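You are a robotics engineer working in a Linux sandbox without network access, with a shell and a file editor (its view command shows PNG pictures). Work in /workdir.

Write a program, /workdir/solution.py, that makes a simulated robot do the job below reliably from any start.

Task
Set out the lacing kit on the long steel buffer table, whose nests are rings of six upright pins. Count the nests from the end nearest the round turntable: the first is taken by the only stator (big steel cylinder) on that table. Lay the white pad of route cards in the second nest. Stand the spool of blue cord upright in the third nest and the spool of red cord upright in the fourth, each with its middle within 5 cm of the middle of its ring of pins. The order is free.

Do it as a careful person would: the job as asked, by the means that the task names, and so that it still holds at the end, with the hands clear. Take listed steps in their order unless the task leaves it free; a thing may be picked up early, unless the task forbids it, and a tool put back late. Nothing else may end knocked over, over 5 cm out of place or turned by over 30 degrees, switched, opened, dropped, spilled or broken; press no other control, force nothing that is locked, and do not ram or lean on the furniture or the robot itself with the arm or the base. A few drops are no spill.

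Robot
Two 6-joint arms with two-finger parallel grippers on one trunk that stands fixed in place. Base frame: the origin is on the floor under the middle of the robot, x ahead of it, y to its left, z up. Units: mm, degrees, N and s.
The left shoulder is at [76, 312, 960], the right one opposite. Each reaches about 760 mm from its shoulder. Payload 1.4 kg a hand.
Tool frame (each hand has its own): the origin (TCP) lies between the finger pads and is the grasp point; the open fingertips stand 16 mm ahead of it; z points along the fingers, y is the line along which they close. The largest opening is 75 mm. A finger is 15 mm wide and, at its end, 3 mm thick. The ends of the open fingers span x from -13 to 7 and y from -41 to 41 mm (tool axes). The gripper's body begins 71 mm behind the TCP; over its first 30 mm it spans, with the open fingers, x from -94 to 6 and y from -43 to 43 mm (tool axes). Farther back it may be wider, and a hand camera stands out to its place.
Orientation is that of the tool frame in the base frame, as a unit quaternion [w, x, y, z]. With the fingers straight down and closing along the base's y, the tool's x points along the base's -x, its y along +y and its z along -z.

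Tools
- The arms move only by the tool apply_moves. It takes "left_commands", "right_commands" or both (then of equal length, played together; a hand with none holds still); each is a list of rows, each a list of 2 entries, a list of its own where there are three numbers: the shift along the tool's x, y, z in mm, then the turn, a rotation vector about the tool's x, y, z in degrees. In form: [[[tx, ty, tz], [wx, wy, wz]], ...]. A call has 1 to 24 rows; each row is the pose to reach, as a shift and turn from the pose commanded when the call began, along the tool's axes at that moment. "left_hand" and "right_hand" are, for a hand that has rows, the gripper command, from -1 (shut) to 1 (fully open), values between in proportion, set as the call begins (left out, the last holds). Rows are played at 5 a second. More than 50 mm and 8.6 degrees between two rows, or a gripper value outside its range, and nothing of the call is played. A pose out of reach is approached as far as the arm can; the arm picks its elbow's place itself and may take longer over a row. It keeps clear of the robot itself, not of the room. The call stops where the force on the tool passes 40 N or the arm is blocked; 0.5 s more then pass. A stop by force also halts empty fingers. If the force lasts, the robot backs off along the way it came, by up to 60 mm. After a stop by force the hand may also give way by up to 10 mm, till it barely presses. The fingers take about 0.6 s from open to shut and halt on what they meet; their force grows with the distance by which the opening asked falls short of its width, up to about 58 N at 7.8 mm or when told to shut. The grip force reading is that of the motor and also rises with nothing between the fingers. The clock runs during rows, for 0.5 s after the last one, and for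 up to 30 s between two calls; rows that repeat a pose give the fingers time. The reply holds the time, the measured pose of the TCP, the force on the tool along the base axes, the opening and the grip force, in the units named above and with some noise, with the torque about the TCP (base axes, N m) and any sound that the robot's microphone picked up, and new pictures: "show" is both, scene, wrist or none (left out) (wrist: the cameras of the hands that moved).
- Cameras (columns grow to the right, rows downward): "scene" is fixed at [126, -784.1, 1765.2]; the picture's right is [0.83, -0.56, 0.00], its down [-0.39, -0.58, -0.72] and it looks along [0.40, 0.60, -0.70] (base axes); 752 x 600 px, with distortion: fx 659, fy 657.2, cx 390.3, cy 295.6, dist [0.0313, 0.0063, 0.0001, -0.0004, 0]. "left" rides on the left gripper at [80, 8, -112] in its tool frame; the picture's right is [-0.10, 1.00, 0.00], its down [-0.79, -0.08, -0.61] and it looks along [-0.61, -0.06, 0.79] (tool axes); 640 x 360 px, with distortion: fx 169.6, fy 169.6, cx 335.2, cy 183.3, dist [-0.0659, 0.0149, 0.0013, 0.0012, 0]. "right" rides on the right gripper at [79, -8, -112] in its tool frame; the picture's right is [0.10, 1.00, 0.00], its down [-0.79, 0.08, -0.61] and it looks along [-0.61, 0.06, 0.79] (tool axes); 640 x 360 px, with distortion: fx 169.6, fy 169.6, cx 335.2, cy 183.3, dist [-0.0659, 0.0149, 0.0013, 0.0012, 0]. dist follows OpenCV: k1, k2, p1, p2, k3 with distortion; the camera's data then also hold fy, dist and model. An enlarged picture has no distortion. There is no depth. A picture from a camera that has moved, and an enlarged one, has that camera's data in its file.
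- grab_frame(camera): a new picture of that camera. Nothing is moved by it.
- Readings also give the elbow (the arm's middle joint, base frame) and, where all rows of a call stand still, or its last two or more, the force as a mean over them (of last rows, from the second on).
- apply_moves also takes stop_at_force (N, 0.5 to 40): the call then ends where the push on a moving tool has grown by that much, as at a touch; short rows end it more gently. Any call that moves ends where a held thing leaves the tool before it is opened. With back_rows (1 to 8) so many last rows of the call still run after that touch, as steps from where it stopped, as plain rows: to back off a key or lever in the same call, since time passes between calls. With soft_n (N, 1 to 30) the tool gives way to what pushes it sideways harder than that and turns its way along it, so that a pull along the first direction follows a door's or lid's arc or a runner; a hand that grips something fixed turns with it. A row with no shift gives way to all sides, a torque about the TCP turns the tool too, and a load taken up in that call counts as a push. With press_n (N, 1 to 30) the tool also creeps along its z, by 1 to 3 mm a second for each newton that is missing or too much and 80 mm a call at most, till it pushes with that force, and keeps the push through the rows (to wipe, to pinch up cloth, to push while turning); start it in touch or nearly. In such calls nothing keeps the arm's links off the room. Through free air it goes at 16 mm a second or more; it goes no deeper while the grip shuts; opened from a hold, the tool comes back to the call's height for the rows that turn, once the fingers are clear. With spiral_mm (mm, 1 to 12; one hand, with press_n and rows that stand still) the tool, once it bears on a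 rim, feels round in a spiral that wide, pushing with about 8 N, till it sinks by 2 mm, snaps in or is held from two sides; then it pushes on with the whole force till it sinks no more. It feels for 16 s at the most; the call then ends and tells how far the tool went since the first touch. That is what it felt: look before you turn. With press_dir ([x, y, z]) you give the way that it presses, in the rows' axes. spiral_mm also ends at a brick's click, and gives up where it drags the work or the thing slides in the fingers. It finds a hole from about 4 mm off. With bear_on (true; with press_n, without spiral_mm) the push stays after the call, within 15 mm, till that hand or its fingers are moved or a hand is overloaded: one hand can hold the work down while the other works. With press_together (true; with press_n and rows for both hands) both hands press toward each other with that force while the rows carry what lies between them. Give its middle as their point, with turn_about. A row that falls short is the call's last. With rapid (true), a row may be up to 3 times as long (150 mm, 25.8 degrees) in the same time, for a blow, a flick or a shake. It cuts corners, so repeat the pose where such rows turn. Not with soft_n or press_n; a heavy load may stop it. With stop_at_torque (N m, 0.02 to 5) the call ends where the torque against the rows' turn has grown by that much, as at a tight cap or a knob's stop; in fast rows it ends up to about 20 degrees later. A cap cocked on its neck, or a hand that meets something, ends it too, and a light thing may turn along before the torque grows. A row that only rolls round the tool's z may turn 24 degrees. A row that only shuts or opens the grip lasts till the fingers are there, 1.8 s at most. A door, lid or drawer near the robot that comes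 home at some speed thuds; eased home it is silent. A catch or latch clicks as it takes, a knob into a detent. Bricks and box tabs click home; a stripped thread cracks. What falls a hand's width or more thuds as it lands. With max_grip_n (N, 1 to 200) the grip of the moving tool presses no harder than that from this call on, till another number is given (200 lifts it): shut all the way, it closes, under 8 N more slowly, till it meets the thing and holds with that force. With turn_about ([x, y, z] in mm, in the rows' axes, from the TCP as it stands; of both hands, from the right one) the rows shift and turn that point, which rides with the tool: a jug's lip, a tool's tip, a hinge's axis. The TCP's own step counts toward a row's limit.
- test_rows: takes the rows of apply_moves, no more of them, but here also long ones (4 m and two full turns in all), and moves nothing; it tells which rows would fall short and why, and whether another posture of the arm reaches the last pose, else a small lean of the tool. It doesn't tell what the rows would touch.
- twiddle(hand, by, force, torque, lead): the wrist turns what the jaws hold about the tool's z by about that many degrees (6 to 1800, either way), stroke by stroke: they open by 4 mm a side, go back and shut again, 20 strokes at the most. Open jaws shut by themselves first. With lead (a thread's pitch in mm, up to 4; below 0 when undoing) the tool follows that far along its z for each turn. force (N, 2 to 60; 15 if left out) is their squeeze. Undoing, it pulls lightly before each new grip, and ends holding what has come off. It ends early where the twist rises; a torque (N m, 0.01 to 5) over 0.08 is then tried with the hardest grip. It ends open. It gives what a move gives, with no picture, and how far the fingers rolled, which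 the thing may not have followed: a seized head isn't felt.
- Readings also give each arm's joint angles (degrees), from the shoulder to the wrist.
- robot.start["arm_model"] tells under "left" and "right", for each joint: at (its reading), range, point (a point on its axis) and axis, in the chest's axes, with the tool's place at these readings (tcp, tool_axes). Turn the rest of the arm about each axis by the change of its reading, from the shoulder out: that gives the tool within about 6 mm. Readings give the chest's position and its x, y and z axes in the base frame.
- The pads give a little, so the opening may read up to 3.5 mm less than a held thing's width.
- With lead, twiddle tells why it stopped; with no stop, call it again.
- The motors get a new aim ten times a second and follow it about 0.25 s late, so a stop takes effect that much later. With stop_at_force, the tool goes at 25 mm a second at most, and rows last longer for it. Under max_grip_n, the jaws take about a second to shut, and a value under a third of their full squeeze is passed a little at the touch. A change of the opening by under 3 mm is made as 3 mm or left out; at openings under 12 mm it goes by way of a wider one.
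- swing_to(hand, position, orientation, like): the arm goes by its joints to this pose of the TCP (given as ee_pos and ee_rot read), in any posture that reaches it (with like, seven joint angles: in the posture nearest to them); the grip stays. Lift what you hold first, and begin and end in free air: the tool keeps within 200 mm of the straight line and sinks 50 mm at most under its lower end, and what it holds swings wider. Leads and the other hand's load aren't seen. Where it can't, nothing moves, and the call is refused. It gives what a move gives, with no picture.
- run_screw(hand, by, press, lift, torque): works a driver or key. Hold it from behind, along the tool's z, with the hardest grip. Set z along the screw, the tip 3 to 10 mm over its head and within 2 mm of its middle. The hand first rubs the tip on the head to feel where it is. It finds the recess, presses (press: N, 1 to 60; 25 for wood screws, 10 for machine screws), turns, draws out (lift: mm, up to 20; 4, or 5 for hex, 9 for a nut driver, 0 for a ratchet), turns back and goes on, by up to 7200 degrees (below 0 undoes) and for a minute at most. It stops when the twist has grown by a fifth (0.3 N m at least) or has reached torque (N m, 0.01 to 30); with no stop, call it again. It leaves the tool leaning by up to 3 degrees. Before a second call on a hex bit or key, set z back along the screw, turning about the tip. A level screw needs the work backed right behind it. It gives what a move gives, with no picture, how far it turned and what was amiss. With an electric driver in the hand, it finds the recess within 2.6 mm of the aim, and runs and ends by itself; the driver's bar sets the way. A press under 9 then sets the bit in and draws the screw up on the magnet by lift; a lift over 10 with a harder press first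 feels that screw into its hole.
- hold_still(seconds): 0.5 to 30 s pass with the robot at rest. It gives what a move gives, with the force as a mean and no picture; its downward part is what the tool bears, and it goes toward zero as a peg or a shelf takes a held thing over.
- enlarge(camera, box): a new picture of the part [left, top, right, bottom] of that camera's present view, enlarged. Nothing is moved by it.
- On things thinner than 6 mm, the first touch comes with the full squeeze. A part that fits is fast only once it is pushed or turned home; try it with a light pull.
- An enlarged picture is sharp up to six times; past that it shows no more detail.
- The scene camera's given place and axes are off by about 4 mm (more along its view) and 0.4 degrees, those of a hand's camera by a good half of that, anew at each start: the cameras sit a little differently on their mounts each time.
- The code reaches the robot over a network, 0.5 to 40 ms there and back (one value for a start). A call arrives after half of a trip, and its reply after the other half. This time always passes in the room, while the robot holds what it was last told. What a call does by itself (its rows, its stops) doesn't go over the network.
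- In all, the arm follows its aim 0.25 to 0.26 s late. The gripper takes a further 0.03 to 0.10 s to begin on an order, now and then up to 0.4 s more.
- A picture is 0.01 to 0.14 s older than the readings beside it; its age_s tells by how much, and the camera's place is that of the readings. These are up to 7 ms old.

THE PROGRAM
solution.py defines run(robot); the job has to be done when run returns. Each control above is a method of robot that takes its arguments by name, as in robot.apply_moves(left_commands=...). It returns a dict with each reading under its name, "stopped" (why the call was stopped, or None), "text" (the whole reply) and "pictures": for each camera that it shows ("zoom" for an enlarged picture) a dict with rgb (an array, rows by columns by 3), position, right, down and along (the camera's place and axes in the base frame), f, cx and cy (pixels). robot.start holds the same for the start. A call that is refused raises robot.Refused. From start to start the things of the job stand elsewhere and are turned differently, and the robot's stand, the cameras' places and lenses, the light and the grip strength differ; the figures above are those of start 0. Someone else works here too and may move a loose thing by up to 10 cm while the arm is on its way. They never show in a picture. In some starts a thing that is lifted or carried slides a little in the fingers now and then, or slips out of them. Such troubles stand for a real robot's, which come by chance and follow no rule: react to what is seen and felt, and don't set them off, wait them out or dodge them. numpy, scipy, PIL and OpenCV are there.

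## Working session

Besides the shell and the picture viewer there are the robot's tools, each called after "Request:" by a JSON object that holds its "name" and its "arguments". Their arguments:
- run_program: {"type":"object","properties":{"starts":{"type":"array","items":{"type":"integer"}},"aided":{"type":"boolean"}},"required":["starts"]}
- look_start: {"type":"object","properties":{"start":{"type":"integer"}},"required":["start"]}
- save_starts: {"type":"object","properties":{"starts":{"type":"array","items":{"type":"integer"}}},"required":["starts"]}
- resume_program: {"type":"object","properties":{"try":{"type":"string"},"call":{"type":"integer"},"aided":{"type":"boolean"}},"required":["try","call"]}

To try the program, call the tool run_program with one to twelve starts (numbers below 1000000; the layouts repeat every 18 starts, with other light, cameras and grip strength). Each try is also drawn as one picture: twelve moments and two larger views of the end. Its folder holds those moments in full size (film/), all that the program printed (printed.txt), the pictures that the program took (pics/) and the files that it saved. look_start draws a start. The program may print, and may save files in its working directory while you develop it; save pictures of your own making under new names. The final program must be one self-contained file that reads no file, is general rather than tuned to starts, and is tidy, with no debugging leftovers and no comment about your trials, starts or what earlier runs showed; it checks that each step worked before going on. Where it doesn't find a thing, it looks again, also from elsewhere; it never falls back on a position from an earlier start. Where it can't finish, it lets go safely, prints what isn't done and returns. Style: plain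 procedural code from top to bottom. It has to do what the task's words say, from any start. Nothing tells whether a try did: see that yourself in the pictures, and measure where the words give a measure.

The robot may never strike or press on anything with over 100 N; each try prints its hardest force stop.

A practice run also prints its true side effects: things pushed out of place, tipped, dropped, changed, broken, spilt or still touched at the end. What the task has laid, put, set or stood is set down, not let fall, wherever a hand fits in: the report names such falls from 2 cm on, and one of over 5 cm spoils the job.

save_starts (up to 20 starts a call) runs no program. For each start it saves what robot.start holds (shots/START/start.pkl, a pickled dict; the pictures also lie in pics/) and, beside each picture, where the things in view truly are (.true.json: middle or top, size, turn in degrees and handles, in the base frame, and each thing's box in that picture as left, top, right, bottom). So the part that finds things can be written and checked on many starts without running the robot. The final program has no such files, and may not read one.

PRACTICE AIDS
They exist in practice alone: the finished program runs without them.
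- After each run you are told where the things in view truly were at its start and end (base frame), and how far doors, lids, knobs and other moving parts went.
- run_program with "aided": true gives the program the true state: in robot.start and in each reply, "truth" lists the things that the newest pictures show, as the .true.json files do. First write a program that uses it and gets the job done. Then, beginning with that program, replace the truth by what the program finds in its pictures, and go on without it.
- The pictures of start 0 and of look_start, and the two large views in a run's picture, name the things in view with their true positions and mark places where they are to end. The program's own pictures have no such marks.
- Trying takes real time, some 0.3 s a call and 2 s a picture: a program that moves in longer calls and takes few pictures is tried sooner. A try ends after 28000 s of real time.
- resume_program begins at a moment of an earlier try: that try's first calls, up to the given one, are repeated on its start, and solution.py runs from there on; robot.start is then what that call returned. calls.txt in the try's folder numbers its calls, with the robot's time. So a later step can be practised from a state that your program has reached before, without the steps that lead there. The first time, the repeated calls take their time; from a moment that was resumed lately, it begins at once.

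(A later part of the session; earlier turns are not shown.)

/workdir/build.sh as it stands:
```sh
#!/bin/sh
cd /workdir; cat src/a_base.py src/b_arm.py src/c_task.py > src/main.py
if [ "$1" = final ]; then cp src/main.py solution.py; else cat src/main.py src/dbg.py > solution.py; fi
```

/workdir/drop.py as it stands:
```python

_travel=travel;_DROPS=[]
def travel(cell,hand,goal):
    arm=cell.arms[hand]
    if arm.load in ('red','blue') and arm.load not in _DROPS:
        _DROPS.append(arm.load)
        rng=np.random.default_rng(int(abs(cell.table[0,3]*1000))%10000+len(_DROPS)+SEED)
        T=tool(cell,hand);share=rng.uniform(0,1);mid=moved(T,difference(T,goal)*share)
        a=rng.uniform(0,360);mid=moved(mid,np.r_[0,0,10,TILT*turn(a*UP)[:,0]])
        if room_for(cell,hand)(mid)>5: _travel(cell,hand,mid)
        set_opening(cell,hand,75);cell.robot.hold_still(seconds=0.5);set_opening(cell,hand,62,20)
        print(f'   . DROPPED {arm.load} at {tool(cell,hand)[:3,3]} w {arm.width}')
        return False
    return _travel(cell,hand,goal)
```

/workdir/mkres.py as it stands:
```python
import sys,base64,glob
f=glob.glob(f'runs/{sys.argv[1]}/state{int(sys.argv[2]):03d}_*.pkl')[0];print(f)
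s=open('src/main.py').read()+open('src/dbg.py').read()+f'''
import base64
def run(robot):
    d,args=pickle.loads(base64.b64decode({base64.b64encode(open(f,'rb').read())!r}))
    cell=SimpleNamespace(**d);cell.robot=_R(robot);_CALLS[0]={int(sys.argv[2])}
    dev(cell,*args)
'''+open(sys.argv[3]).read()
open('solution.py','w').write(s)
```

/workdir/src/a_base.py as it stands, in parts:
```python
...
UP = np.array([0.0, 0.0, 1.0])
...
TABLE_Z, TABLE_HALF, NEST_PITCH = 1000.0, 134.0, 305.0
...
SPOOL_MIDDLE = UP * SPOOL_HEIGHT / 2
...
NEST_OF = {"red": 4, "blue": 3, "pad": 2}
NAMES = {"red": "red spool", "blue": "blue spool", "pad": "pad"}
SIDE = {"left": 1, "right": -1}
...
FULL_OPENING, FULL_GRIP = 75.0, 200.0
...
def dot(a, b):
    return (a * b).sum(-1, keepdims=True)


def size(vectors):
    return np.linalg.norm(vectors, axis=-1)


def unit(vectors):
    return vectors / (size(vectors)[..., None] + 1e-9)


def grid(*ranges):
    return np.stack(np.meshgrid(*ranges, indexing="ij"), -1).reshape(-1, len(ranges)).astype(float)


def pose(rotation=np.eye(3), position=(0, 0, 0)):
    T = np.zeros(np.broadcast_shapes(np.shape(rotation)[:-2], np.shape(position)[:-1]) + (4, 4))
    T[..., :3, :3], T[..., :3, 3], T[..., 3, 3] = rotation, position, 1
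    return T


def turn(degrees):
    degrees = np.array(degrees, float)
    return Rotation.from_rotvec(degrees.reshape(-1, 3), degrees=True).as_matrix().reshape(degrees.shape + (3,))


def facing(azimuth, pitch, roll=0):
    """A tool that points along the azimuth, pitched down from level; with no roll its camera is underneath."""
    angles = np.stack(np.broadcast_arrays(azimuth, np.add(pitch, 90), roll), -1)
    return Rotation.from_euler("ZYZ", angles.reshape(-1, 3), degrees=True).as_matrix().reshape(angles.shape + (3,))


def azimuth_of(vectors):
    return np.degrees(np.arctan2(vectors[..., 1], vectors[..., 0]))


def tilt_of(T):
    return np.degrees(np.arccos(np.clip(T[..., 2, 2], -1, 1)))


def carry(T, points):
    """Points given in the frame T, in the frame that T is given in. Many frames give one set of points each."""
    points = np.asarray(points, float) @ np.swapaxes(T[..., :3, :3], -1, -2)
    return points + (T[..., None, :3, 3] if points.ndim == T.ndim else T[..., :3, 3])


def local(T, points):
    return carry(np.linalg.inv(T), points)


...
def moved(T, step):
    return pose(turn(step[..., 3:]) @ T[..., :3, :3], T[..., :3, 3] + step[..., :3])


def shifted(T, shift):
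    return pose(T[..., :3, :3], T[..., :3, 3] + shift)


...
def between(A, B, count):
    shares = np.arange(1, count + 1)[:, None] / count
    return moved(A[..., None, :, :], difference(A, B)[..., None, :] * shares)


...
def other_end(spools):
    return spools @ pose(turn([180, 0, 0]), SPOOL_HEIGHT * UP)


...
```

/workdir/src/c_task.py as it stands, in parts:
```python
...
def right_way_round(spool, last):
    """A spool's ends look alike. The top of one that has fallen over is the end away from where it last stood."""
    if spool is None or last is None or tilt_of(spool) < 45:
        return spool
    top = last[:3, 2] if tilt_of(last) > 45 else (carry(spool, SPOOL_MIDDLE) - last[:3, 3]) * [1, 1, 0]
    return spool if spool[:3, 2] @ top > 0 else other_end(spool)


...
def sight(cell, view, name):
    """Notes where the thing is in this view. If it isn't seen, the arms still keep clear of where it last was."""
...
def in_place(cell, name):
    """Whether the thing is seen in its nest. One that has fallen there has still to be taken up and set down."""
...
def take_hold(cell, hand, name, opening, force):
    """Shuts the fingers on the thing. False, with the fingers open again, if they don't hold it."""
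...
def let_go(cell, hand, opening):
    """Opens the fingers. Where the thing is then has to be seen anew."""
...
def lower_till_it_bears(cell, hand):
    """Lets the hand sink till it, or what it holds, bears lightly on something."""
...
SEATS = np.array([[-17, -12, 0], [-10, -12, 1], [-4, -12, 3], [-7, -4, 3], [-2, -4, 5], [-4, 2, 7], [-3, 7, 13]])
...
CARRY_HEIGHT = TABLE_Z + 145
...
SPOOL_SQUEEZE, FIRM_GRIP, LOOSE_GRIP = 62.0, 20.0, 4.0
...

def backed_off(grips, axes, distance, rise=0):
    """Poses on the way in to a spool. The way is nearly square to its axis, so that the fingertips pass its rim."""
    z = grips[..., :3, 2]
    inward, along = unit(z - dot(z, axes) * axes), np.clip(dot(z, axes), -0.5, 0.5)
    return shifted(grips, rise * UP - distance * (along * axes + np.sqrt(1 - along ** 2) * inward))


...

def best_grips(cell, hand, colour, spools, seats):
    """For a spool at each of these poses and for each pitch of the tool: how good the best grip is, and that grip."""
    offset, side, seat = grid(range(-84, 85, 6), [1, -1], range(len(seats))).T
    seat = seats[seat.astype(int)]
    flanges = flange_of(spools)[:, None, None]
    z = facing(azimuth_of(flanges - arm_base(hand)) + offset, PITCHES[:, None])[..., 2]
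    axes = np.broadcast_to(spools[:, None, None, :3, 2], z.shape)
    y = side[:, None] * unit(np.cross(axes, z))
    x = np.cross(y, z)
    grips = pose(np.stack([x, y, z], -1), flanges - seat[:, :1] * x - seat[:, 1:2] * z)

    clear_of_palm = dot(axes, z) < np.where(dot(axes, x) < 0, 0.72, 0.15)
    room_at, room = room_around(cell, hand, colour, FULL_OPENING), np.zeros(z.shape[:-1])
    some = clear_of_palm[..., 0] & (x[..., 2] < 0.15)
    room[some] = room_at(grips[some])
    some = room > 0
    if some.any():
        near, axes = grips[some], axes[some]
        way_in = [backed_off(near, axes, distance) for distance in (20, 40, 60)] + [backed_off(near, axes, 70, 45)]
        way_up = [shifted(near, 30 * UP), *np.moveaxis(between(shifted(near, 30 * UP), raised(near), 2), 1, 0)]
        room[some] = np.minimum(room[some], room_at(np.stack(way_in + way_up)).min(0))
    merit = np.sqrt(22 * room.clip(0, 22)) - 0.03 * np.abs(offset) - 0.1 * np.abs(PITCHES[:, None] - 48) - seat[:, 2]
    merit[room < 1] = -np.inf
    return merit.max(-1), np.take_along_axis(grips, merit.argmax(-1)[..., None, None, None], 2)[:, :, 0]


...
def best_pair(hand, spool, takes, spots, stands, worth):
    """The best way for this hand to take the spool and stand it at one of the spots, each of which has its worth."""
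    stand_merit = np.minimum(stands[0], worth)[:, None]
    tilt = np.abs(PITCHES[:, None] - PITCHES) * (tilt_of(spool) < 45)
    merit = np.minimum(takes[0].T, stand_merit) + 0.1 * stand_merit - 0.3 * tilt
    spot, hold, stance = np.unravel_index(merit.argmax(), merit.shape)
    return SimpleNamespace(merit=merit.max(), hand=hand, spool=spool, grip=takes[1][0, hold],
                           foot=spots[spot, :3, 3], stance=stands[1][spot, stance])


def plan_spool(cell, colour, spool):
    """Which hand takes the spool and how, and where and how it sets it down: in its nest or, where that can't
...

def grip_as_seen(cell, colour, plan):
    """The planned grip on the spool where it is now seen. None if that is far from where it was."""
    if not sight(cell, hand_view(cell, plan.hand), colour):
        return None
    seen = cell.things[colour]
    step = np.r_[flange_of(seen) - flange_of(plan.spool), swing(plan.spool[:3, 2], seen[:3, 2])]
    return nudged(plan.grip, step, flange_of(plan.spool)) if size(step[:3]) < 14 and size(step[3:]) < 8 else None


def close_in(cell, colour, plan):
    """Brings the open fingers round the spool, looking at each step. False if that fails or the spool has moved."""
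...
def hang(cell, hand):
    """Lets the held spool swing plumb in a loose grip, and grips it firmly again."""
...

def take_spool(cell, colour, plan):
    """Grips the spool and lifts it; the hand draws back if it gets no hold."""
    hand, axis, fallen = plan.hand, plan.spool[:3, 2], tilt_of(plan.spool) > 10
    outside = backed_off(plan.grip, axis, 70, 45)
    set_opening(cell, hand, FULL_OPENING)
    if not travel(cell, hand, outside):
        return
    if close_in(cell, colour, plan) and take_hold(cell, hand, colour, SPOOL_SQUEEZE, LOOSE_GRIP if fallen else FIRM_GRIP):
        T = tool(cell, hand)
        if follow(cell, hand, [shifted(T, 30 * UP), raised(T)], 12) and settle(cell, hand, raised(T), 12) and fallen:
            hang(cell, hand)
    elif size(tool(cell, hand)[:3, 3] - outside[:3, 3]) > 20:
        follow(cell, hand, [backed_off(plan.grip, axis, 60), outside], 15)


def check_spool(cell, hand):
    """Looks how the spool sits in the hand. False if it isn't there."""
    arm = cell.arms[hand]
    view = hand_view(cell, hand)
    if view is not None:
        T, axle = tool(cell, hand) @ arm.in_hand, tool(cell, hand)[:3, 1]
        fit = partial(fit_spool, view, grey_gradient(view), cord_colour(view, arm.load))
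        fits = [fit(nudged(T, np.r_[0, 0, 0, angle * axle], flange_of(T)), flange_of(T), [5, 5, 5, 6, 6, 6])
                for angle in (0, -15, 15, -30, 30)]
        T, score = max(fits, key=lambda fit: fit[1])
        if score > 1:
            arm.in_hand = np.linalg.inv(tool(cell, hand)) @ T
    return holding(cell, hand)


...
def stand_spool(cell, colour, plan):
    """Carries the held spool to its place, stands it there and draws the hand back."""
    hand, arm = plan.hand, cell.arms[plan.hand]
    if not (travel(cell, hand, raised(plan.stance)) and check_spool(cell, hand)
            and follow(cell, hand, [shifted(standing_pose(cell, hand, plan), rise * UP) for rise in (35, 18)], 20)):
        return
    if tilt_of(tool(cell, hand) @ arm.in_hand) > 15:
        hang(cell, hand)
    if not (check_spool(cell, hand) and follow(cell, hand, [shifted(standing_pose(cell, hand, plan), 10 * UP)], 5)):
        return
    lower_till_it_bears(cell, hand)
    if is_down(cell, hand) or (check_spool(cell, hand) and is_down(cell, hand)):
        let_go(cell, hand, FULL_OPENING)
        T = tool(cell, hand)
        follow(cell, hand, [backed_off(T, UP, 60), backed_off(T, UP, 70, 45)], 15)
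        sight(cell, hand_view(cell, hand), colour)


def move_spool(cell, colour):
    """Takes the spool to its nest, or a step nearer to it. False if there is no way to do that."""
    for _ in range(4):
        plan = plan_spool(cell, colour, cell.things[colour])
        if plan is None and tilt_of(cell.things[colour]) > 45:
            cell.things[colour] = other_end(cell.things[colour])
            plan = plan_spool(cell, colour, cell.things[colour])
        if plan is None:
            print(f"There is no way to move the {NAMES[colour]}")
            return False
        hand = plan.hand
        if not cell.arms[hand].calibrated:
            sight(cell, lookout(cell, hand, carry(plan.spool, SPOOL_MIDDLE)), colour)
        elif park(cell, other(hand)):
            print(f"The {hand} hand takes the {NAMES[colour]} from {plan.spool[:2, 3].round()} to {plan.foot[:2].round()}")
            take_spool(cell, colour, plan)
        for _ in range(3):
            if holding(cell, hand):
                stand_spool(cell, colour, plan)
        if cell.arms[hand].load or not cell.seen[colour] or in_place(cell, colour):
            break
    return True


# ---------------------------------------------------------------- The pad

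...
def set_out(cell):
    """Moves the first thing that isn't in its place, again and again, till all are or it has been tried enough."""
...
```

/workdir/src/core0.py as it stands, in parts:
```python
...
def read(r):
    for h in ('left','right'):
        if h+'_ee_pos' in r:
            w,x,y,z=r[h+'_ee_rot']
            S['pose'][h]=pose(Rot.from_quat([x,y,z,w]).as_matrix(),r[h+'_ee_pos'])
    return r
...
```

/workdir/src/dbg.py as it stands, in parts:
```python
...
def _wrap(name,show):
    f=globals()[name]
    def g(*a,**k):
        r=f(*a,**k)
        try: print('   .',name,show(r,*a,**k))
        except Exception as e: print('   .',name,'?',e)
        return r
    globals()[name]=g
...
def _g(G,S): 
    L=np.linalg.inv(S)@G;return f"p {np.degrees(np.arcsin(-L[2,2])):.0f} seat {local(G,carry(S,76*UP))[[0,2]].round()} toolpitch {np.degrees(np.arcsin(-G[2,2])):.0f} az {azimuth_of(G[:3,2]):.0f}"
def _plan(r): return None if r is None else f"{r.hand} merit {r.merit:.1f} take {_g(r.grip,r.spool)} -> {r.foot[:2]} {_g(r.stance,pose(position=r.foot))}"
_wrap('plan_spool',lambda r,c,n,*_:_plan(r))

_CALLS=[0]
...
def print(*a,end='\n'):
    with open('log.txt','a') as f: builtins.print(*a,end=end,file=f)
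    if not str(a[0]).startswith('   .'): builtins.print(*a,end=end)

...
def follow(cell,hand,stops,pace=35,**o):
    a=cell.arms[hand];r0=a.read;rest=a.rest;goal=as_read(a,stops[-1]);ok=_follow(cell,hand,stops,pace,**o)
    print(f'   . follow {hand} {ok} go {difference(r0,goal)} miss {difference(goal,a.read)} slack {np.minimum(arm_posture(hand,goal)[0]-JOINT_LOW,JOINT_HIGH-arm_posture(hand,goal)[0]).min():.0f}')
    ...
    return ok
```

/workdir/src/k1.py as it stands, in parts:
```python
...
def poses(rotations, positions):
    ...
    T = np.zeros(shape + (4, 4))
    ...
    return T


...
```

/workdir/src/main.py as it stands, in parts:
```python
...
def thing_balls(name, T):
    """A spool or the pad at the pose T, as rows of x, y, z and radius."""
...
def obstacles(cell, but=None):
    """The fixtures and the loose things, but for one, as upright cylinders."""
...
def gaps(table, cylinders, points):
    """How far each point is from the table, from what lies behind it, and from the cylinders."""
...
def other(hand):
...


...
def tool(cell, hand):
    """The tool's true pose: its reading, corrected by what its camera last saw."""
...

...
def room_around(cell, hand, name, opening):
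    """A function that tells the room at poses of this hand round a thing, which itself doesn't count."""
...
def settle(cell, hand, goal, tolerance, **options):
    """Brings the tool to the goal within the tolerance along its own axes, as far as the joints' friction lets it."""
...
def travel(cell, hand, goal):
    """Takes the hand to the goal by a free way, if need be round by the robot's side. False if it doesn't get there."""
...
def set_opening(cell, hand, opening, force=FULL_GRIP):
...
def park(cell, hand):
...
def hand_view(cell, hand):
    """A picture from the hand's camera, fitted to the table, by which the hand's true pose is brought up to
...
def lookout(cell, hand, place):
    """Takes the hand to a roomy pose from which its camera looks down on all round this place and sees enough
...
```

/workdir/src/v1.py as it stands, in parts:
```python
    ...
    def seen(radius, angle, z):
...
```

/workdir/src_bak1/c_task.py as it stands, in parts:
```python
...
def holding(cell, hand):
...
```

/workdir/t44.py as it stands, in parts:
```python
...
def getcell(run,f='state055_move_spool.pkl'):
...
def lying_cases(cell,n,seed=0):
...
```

```bash
cd /workdir && python - <<'EOF'
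p='/workdir/src/c_task.py';s=open(p).read()
a=s.index('def backed_off(');b=s.index('def best_grips(')
s=s[:a]+'''def eased(poses, degrees):
    """The poses with a steep tool pitched up by at most so many degrees, for the sake of its reach."""
    z = poses[..., :3, 2]
    spin = np.clip(pitch_of(z) - 44, 0, max(degrees, 0))[..., None] * unit(np.cross(z, UP))
    return pose(turn(spin) @ poses[..., :3, :3], poses[..., :3, 3])


def backed_off(grips, axes, distance, rise=0):
    """Poses on the way in to a spool. The way is nearly square to its axis, so that the fingertips pass its rim."""
    z = grips[..., :3, 2]
    inward, along = unit(z - dot(z, axes) * axes), np.clip(dot(z, axes), -0.5, 0.5)
    way = along * axes + np.sqrt(1 - along ** 2) * inward
    return eased(shifted(grips, rise * UP - distance * way), 0.3 * (distance + rise - 15))


def lifted(grips):
    return eased(shifted(grips, 30 * UP), 10)


def raised(grips):
    """Poses in which a spool hangs clear of the pins; the tool is pitched up a little, for the sake of its reach."""
    z = grips[..., :3, 2]
    pitch = np.interp(pitch_of(z), [10, 50, 68], [0, 40, 22])
    return pose(facing(azimuth_of(z), pitch), grips[..., :3, 3] * [1, 1, 0] + CARRY_HEIGHT * UP)


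'''+s[b:]
s=s.replace('''        way_up = [shifted(near, 30 * UP), *np.moveaxis(between(shifted(near, 30 * UP), raised(near), 2), 1, 0)]
''','''        way_up = [lifted(near), *np.moveaxis(between(lifted(near), raised(near), 2), 1, 0)]
''')
s=s.replace('''    return SimpleNamespace(merit=merit.max(), hand=hand, spool=spool, grip=takes[1][0, hold],
                           foot=spots[spot, :3, 3], stance=stands[1][spot, stance])
''','''    return SimpleNamespace(merit=merit.max(), hand=hand, spool=spool, grip=takes[1][0, hold], drag=None,
                           foot=spots[spot, :3, 3], stance=stands[1][spot, stance])
''')
s=s.replace('''def grip_as_seen(''','''def plan_drag(cell, colour, hand):
    """How this hand drags a fallen spool by its foot to where its top is easier to reach, or None."""
    spool = other_end(cell.things[colour])
    merits, grips = best_grips(cell, hand, colour, spool[None], SEATS)
    if not np.isfinite(merits.max()):
        return None
    grip = grips[0, merits.argmax()]
    drags = grid(range(-140, 21, 20), range(-80, 81, 20), [0], [0], [0], range(-60, 61, 20))
    ends, in_hand = moved(grip, drags), np.linalg.inv(grip) @ cell.things[colour]
    ways, spools = shifted(between(grip, ends, 8), 8 * UP), ends @ in_hand
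    room_at = room_around(cell, hand, colour, FULL_OPENING)
    room = np.minimum(room_at(ways).min(1), room_at(backed_off(ends, -spools[:, :3, 2], 60)))
    balls = thing_balls(colour, in_hand)
    free = gaps(shifted(cell.table, -100 * UP), obstacles(cell, colour), carry(ways, balls[None, :, :3])) - balls[:, 3]
    free = (free.min(2) - np.linspace(-3, 4, 8)).min(1)
    on_table = np.abs(local(cell.table, carry(spools, SPOOL_MIDDLE))[:, 0]) < TABLE_HALF - 60
    good = np.flatnonzero((room > 2) & (free > 0) & on_table)
    good = good[::len(good) // 60 + 1]
    if len(good) == 0:
        return None
    onward = np.max([best_grips(cell, taker, colour, spools[good], SEATS[::3])[0].max(1) for taker in SIDE], 0)
    merit = np.minimum(onward, merits.max()) + 0.1 * (onward + room[good].clip(0, 15)) - 0.01 * size(drags[good]) - 7
    plan = SimpleNamespace(merit=merit.max(), hand=hand, spool=spool, grip=grip, drag=drags[good[merit.argmax()]])
    return plan if np.isfinite(plan.merit) else None


def choose_plan(cell, colour):
    """The best next step for the spool, or None. A fallen one is stood on its top only if there is no other way."""
    spool = cell.things[colour]
    plan = plan_spool(cell, colour, spool)
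    if tilt_of(spool) < 45 or (plan and plan.merit > 10):
        return plan
    plans = [plan, *(plan_drag(cell, colour, hand) for hand in SIDE)]
    if any(plans):
        return max(filter(None, plans), key=lambda plan: plan.merit)
    plan = plan_spool(cell, colour, other_end(spool))
    if plan:
        cell.things[colour] = plan.spool
    return plan


def grip_as_seen(''')
s=s.replace('''    seen = cell.things[colour]
    step = np.r_''','''    seen = right_way_round(cell.things[colour], plan.spool)
    step = np.r_''')
a=s.index('def take_spool(');b=s.index('def check_spool(')
s=s[:a]+'''def grip_spool(cell, colour, plan, force):
    """Goes to the spool and grips it. False, with the hand drawn back, if it gets no hold."""
    hand, axis = plan.hand, plan.spool[:3, 2]
    outside = backed_off(plan.grip, axis, 70, 45)
    set_opening(cell, hand, FULL_OPENING)
    if not travel(cell, hand, outside):
        return False
    if close_in(cell, colour, plan) and take_hold(cell, hand, colour, SPOOL_SQUEEZE, force):
        return True
    if size(tool(cell, hand)[:3, 3] - outside[:3, 3]) > 20:
        follow(cell, hand, [backed_off(plan.grip, axis, 60), outside], 15)
    return False


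def leave_spool(cell, hand, axis):
    """Opens the fingers, draws the hand back and looks at the spool."""
    colour = cell.arms[hand].load
    let_go(cell, hand, FULL_OPENING)
    T = tool(cell, hand)
    follow(cell, hand, [backed_off(T, axis, 60), backed_off(T, axis, 70, 45)], 15)
    sight(cell, hand_view(cell, hand), colour)


def drag_spool(cell, colour, plan):
    """Grips the fallen spool, draws it along the table and lets it go there."""
    hand = plan.hand
    print(f"The {hand} hand drags the fallen {NAMES[colour]} by {plan.drag[:2]}")
    if grip_spool(cell, colour, plan, FIRM_GRIP):
        T = shifted(tool(cell, hand), 12 * UP)
        follow(cell, hand, [T, moved(T, plan.drag)], 8, stop_at_force=25)
    if holding(cell, hand):
        lower_till_it_bears(cell, hand)
        leave_spool(cell, hand, (tool(cell, hand) @ cell.arms[hand].in_hand)[:3, 2])


'''+s[b:]
s=s.replace('''        let_go(cell, hand, FULL_OPENING)
        T = tool(cell, hand)
        follow(cell, hand, [backed_off(T, UP, 60), backed_off(T, UP, 70, 45)], 15)
        sight(cell, hand_view(cell, hand), colour)
''','''        leave_spool(cell, hand, UP)
''')
a=s.index('def move_spool(');b=s.index('# ---------------------------------------------------------------- The pad')
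s=s[:a]+'''def carry_spool(cell, colour, plan):
    """Grips the spool, lifts it and stands it at its new place."""
    hand, fallen = plan.hand, tilt_of(plan.spool) > 10
    print(f"The {hand} hand takes the {NAMES[colour]} from {plan.spool[:2, 3].round()} to {plan.foot[:2].round()}")
    if grip_spool(cell, colour, plan, LOOSE_GRIP if fallen else FIRM_GRIP):
        T = tool(cell, hand)
        if follow(cell, hand, [lifted(T), raised(T)], 12) and settle(cell, hand, raised(T), 12) and fallen:
            hang(cell, hand)
    for _ in range(3):
        if holding(cell, hand):
            stand_spool(cell, colour, plan)


def move_spool(cell, colour):
    """Takes the spool to its nest, or a step nearer to it. False if there is no way to do that."""
    for _ in range(4):
        plan = choose_plan(cell, colour)
        if plan is None:
            print(f"There is no way to move the {NAMES[colour]}")
            return False
        if not cell.arms[plan.hand].calibrated:
            sight(cell, lookout(cell, plan.hand, carry(plan.spool, SPOOL_MIDDLE)), colour)
        elif park(cell, other(plan.hand)):
            (carry_spool if plan.drag is None else drag_spool)(cell, colour, plan)
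        if cell.arms[plan.hand].load or not cell.seen[colour] or in_place(cell, colour):
            break
    return True


'''+s[b:]
open(p,'w').write(s)
p='/workdir/src/a_base.py';s=open(p).read()
s=s.replace('''def tilt_of(T):''','''def pitch_of(directions):
    return np.degrees(np.arcsin(np.clip(-directions[..., 2], -1, 1)))


def tilt_of(T):''')
open(p,'w').write(s)
p='/workdir/src/dbg.py';s=open(p).read()
s=s.replace("_wrap('plan_spool',lambda r,c,n,*_:_plan(r))","_wrap('plan_spool',lambda r,c,n,*_:_plan(r))\n_wrap('plan_drag',lambda r,c,n,h:None if r is None else f'{h} merit {r.merit:.1f} take {_g(r.grip,r.spool)} drag {r.drag}')")
open(p,'w').write(s)
EOF
./build.sh
cat > t48.py <<'EOF'
exec(open('t44.py').read())
cell=getcell('038_start70');cell.things['red']=None
for a in cell.arms.values(): a.twist=np.eye(3);a.offset=np.zeros(3)
S=getcell('038_start70','state057_move_pad.pkl').things['blue']
for X in (S,other_end(S)):
    cell.things['blue']=X;p=choose_plan(cell,'blue');print('start 70',p and (p.hand,p.merit.round(1),p.drag,p.spool is X))
cell.table=pose(position=[532,415,1000]);cell.things['pad']=cell.table@pose(turn(90*UP),[-2,-65,209.75])
R=[]
for S in lying_cases(cell,240,int(sys.argv[1])):
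    c=carry(S,SPOOL_MIDDLE)
    if c[0]<532+10: continue
    cell.things['blue']=S;cell.things['red']=None;t0=time.time()
    import builtins
    NEST_OF['blue']=3 if c[1]>-250 else 4
    p=choose_plan(cell,'blue')
    kind='none' if p is None else 'drag' if p.drag is not None else 'right' if p.spool is S else 'wrong'
    R.append((kind,p and p.merit,time.time()-t0))
    if kind!='right': print(kind,local(cell.table,c)[:2],round(azimuth_of(S[:3,2])),p and (p.hand,p.merit.round(1),p.drag),flush=True)
for k in('right','drag','wrong','none'): print(k,round(np.mean([r[0]==k for r in R]),2),np.percentile([r[1] or 0 for r in R if r[0]==k] or [0],[10,50,90]),'t',np.max([r[2] for r in R if r[0]==k] or [0]).round(1))
EOF
export OMP_NUM_THREADS=1; time python t48.py 0 | sed 's/np.float64//g'
```

```text
start 70 ('left', (2.3), None, True)
start 70 ('left', (-5.9), array([-60.,  40.,   0.,   0.,   0.,  20.]), False)
drag [  20.6 -659.9] 10 ('right', (-0.8), array([-20.,   0.,   0.,   0.,   0.,  40.]))
drag [  12.5 -269.4] -40 ('left', (5.2), array([-40.,  20.,   0.,   0.,   0.,   0.]))
none [  19.3 -449.4] 6 None
drag [  42.2 -654.5] -12 ('right', (5.9), array([-40.,   0.,   0.,   0.,   0.,   0.]))
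drag [  21.2 -313.9] 16 ('left', (5.0), array([-20.,  40.,   0.,   0.,   0., -40.]))
drag [  16.  -665.1] -61 ('right', (-0.6), array([-40.,  80.,   0.,   0.,   0.,   0.]))
drag [  15.  -689.7] 155 ('right', (2.9), array([-20.,  60.,   0.,   0.,   0.,  20.]))
drag [  60.2 -612.9] -4 ('right', (3.5), array([-60.,   0.,   0.,   0.,   0.,  20.]))
drag [  10.1 -337. ] 31 ('left', (-0.1), array([-40.,  60.,   0.,   0.,   0., -60.]))
drag [  51.5 -321.8] 31 ('left', (-2.4), array([-80.,  40.,   0.,   0.,   0., -60.]))
drag [  11.8 -255.7] -27 ('left', (6.3), array([-20., -20.,   0.,   0.,   0.,   0.]))
drag [  49.7 -267.4] 39 ('left', (-1.6), array([-100.,    0.,    0.,    0.,    0.,  -40.]))
drag [  37.  -406.2] -47 ('left', (-4.1), array([-100.,   80.,    0.,    0.,    0.,   20.]))
wrong [  47.9 -759.9] -26 ('right', (12.2), None)
drag [  38.6 -867.3] 30 ('right', (1.1), array([-100.,  -20.,    0.,    0.,    0.,  -40.]))
drag [  68.2 -634.2] -18 ('right', (3.0), array([-60.,  20.,   0.,   0.,   0.,  20.]))
none [  58.1 -436.6] -50 None
drag [  51.8 -312.4] -21 ('left', (8.0), array([-60.,  20.,   0.,   0.,   0.,   0.]))
drag [  63.3 -873.1] 45 ('right', (-5.1), array([-60.,  20.,   0.,   0.,   0.,   0.]))
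none [  24.1 -418.9] -52 None
drag [  61.  -850.1] -3 ('right', (0.1), array([-60., -20.,   0.,   0.,   0., -20.]))
drag [  23.4 -750.1] -146 ('right', (-0.3), array([-20., -20.,   0.,   0.,   0.,   0.]))
drag [  51.  -255.6] 6 ('left', (6.2), array([-60., -20.,   0.,   0.,   0., -20.]))
drag [  21.3 -377.6] -38 ('left', (5.7), array([-40.,  80.,   0.,   0.,   0.,   0.]))
none [  85.7 -936.9] 65 None
drag [  43.8 -351.8] 0 ('left', (3.5), array([-80.,  60.,   0.,   0.,   0., -20.]))
drag [  48.8 -601.5] 31 ('right', (4.1), array([-40.,   0.,   0.,   0.,   0., -20.]))
wrong [  38.  -764.9] 27 ('right', (8.2), None)
drag [  13.6 -913. ] 15 ('right', (5.4), array([-60.,  20.,   0.,   0.,   0., -40.]))
drag [  54.5 -297.9] -25 ('left', (7.0), array([-100.,  -20.,    0.,    0.,    0.,    0.]))
drag [  22.5 -700.2] -51 ('right', (-3.1), array([ 0., 40.,  0.,  0.,  0.,  0.]))
drag [  39.8 -720.8] 123 ('right', (-2.7), array([-20.,   0.,   0.,   0.,   0., -20.]))
drag [  95.  -637.4] -19 ('right', (0.9), array([-80.,  60.,   0.,   0.,   0.,   0.]))
drag [  18.6 -922.5] -61 ('right', (5.1), array([-40.,  60.,   0.,   0.,   0.,  20.]))
drag [  33.7 -953. ] -78 ('right', (-1.8), array([-80.,  60.,   0.,   0.,   0.,  20.]))
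drag [  47.4 -306.1] -35 ('left', (5.3), array([-60.,   0.,   0.,   0.,   0.,  20.]))
drag [  44.9 -730.7] -31 ('right', (-0.7), array([-20., -20.,   0.,   0.,   0., -20.]))
drag [  27.5 -931.2] -6 ('right', (5.6), array([-40.,  40.,   0.,   0.,   0., -20.]))
drag [  56.  -950.6] -25 ('right', (-0.5), array([-60.,  60.,   0.,   0.,   0.,   0.]))
drag [  30.6 -382.7] 50 ('left', (-10.3), array([20., 60.,  0.,  0.,  0., 20.]))
drag [  75.1 -328.3] -19 ('left', (6.8), array([-120.,   20.,    0.,    0.,    0.,    0.]))
drag [  65.6 -847.9] -1 ('right', (-6.8), array([-80., -40.,   0.,   0.,   0., -20.]))
drag [  24.7 -883.3] 18 ('right', (5.4), array([-80.,   0.,   0.,   0.,   0., -20.]))
drag [  29.2 -272.5] 23 ('left', (3.7), array([-40.,   0.,   0.,   0.,   0., -60.]))
right 0.56 [-4.   6.  11.5] t 10.4
drag 0.38 [-3.4  2.9  6.2] t 9.0
wrong 0.02 [ 8.6 10.2 11.8] t 5.8
none 0.04 [0. 0. 0.] t 6.4
real	8m0.955s
user	7m44.386s
sys	0m14.833s
```

```bash
cd /workdir && cat > d6.py <<'EOF'
def dev(cell,*args):
    cell.dropped={args[0]}
    set_out(cell)
    print({n:in_place(cell,n) for n in NEST_OF})
EOF
python mkres.py 038_start70 55 d6.py
```

```text
runs/038_start70/state055_move_spool.pkl
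```

Request:
{"name": "resume_program", "arguments": {"try": "038_start70", "call": 55}}

```text
start 70: the program ran to its end; ended at 208 s after 56 calls; force stops 0; side effects: none; picture: runs/042_start70/film.png
truly, at the start (base frame, mm): lacing cord spool middle [473.0, -68.0, 1039.0], turned 104.0 degrees; buffer table fourth nest top [532.0, -400.0, 1000.0], turned 90.0 degrees; lacing cord spool middle [590.0, 223.0, 1039.0], turned 110.0 degrees; buffer table third nest top [532.0, -95.0, 1000.0], turned 90.0 degrees; pad of route cards middle [530.0, 450.0, 1210.0], turned 90.0 degrees; buffer table second nest top [532.0, 210.0, 1000.0], turned 90.0 degrees; stator middle [532.0, 515.0, 1152.0], turned 78.0 degrees
truly, at the end (base frame, mm): lacing cord spool middle [538.0, -402.0, 1039.0], turned 54.0 degrees; lacing cord spool middle [531.0, -97.0, 1039.0], turned 69.0 degrees; pad of route cards middle [533.0, 208.0, 1005.0], turned 28.0 degrees; buffer table second nest top [532.0, 210.0, 1000.0], turned 90.0 degrees; stator middle [532.0, 515.0, 1152.0], turned 78.0 degrees; lacing cord spool middle [532.0, -748.0, 1039.0], turned 90.0 degrees
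The left hand takes the blue spool from [568. 118.] to [527. -89.]
The left hand takes the pad from [ 524.  458. 1210.]
{'red': np.True_, 'blue': np.True_, 'pad': np.True_}
```

```bash
cd /workdir && ./build.sh; (echo "SEED=2;TILT=25"; cat drop.py) >> solution.py
```

```text
(no output)
```

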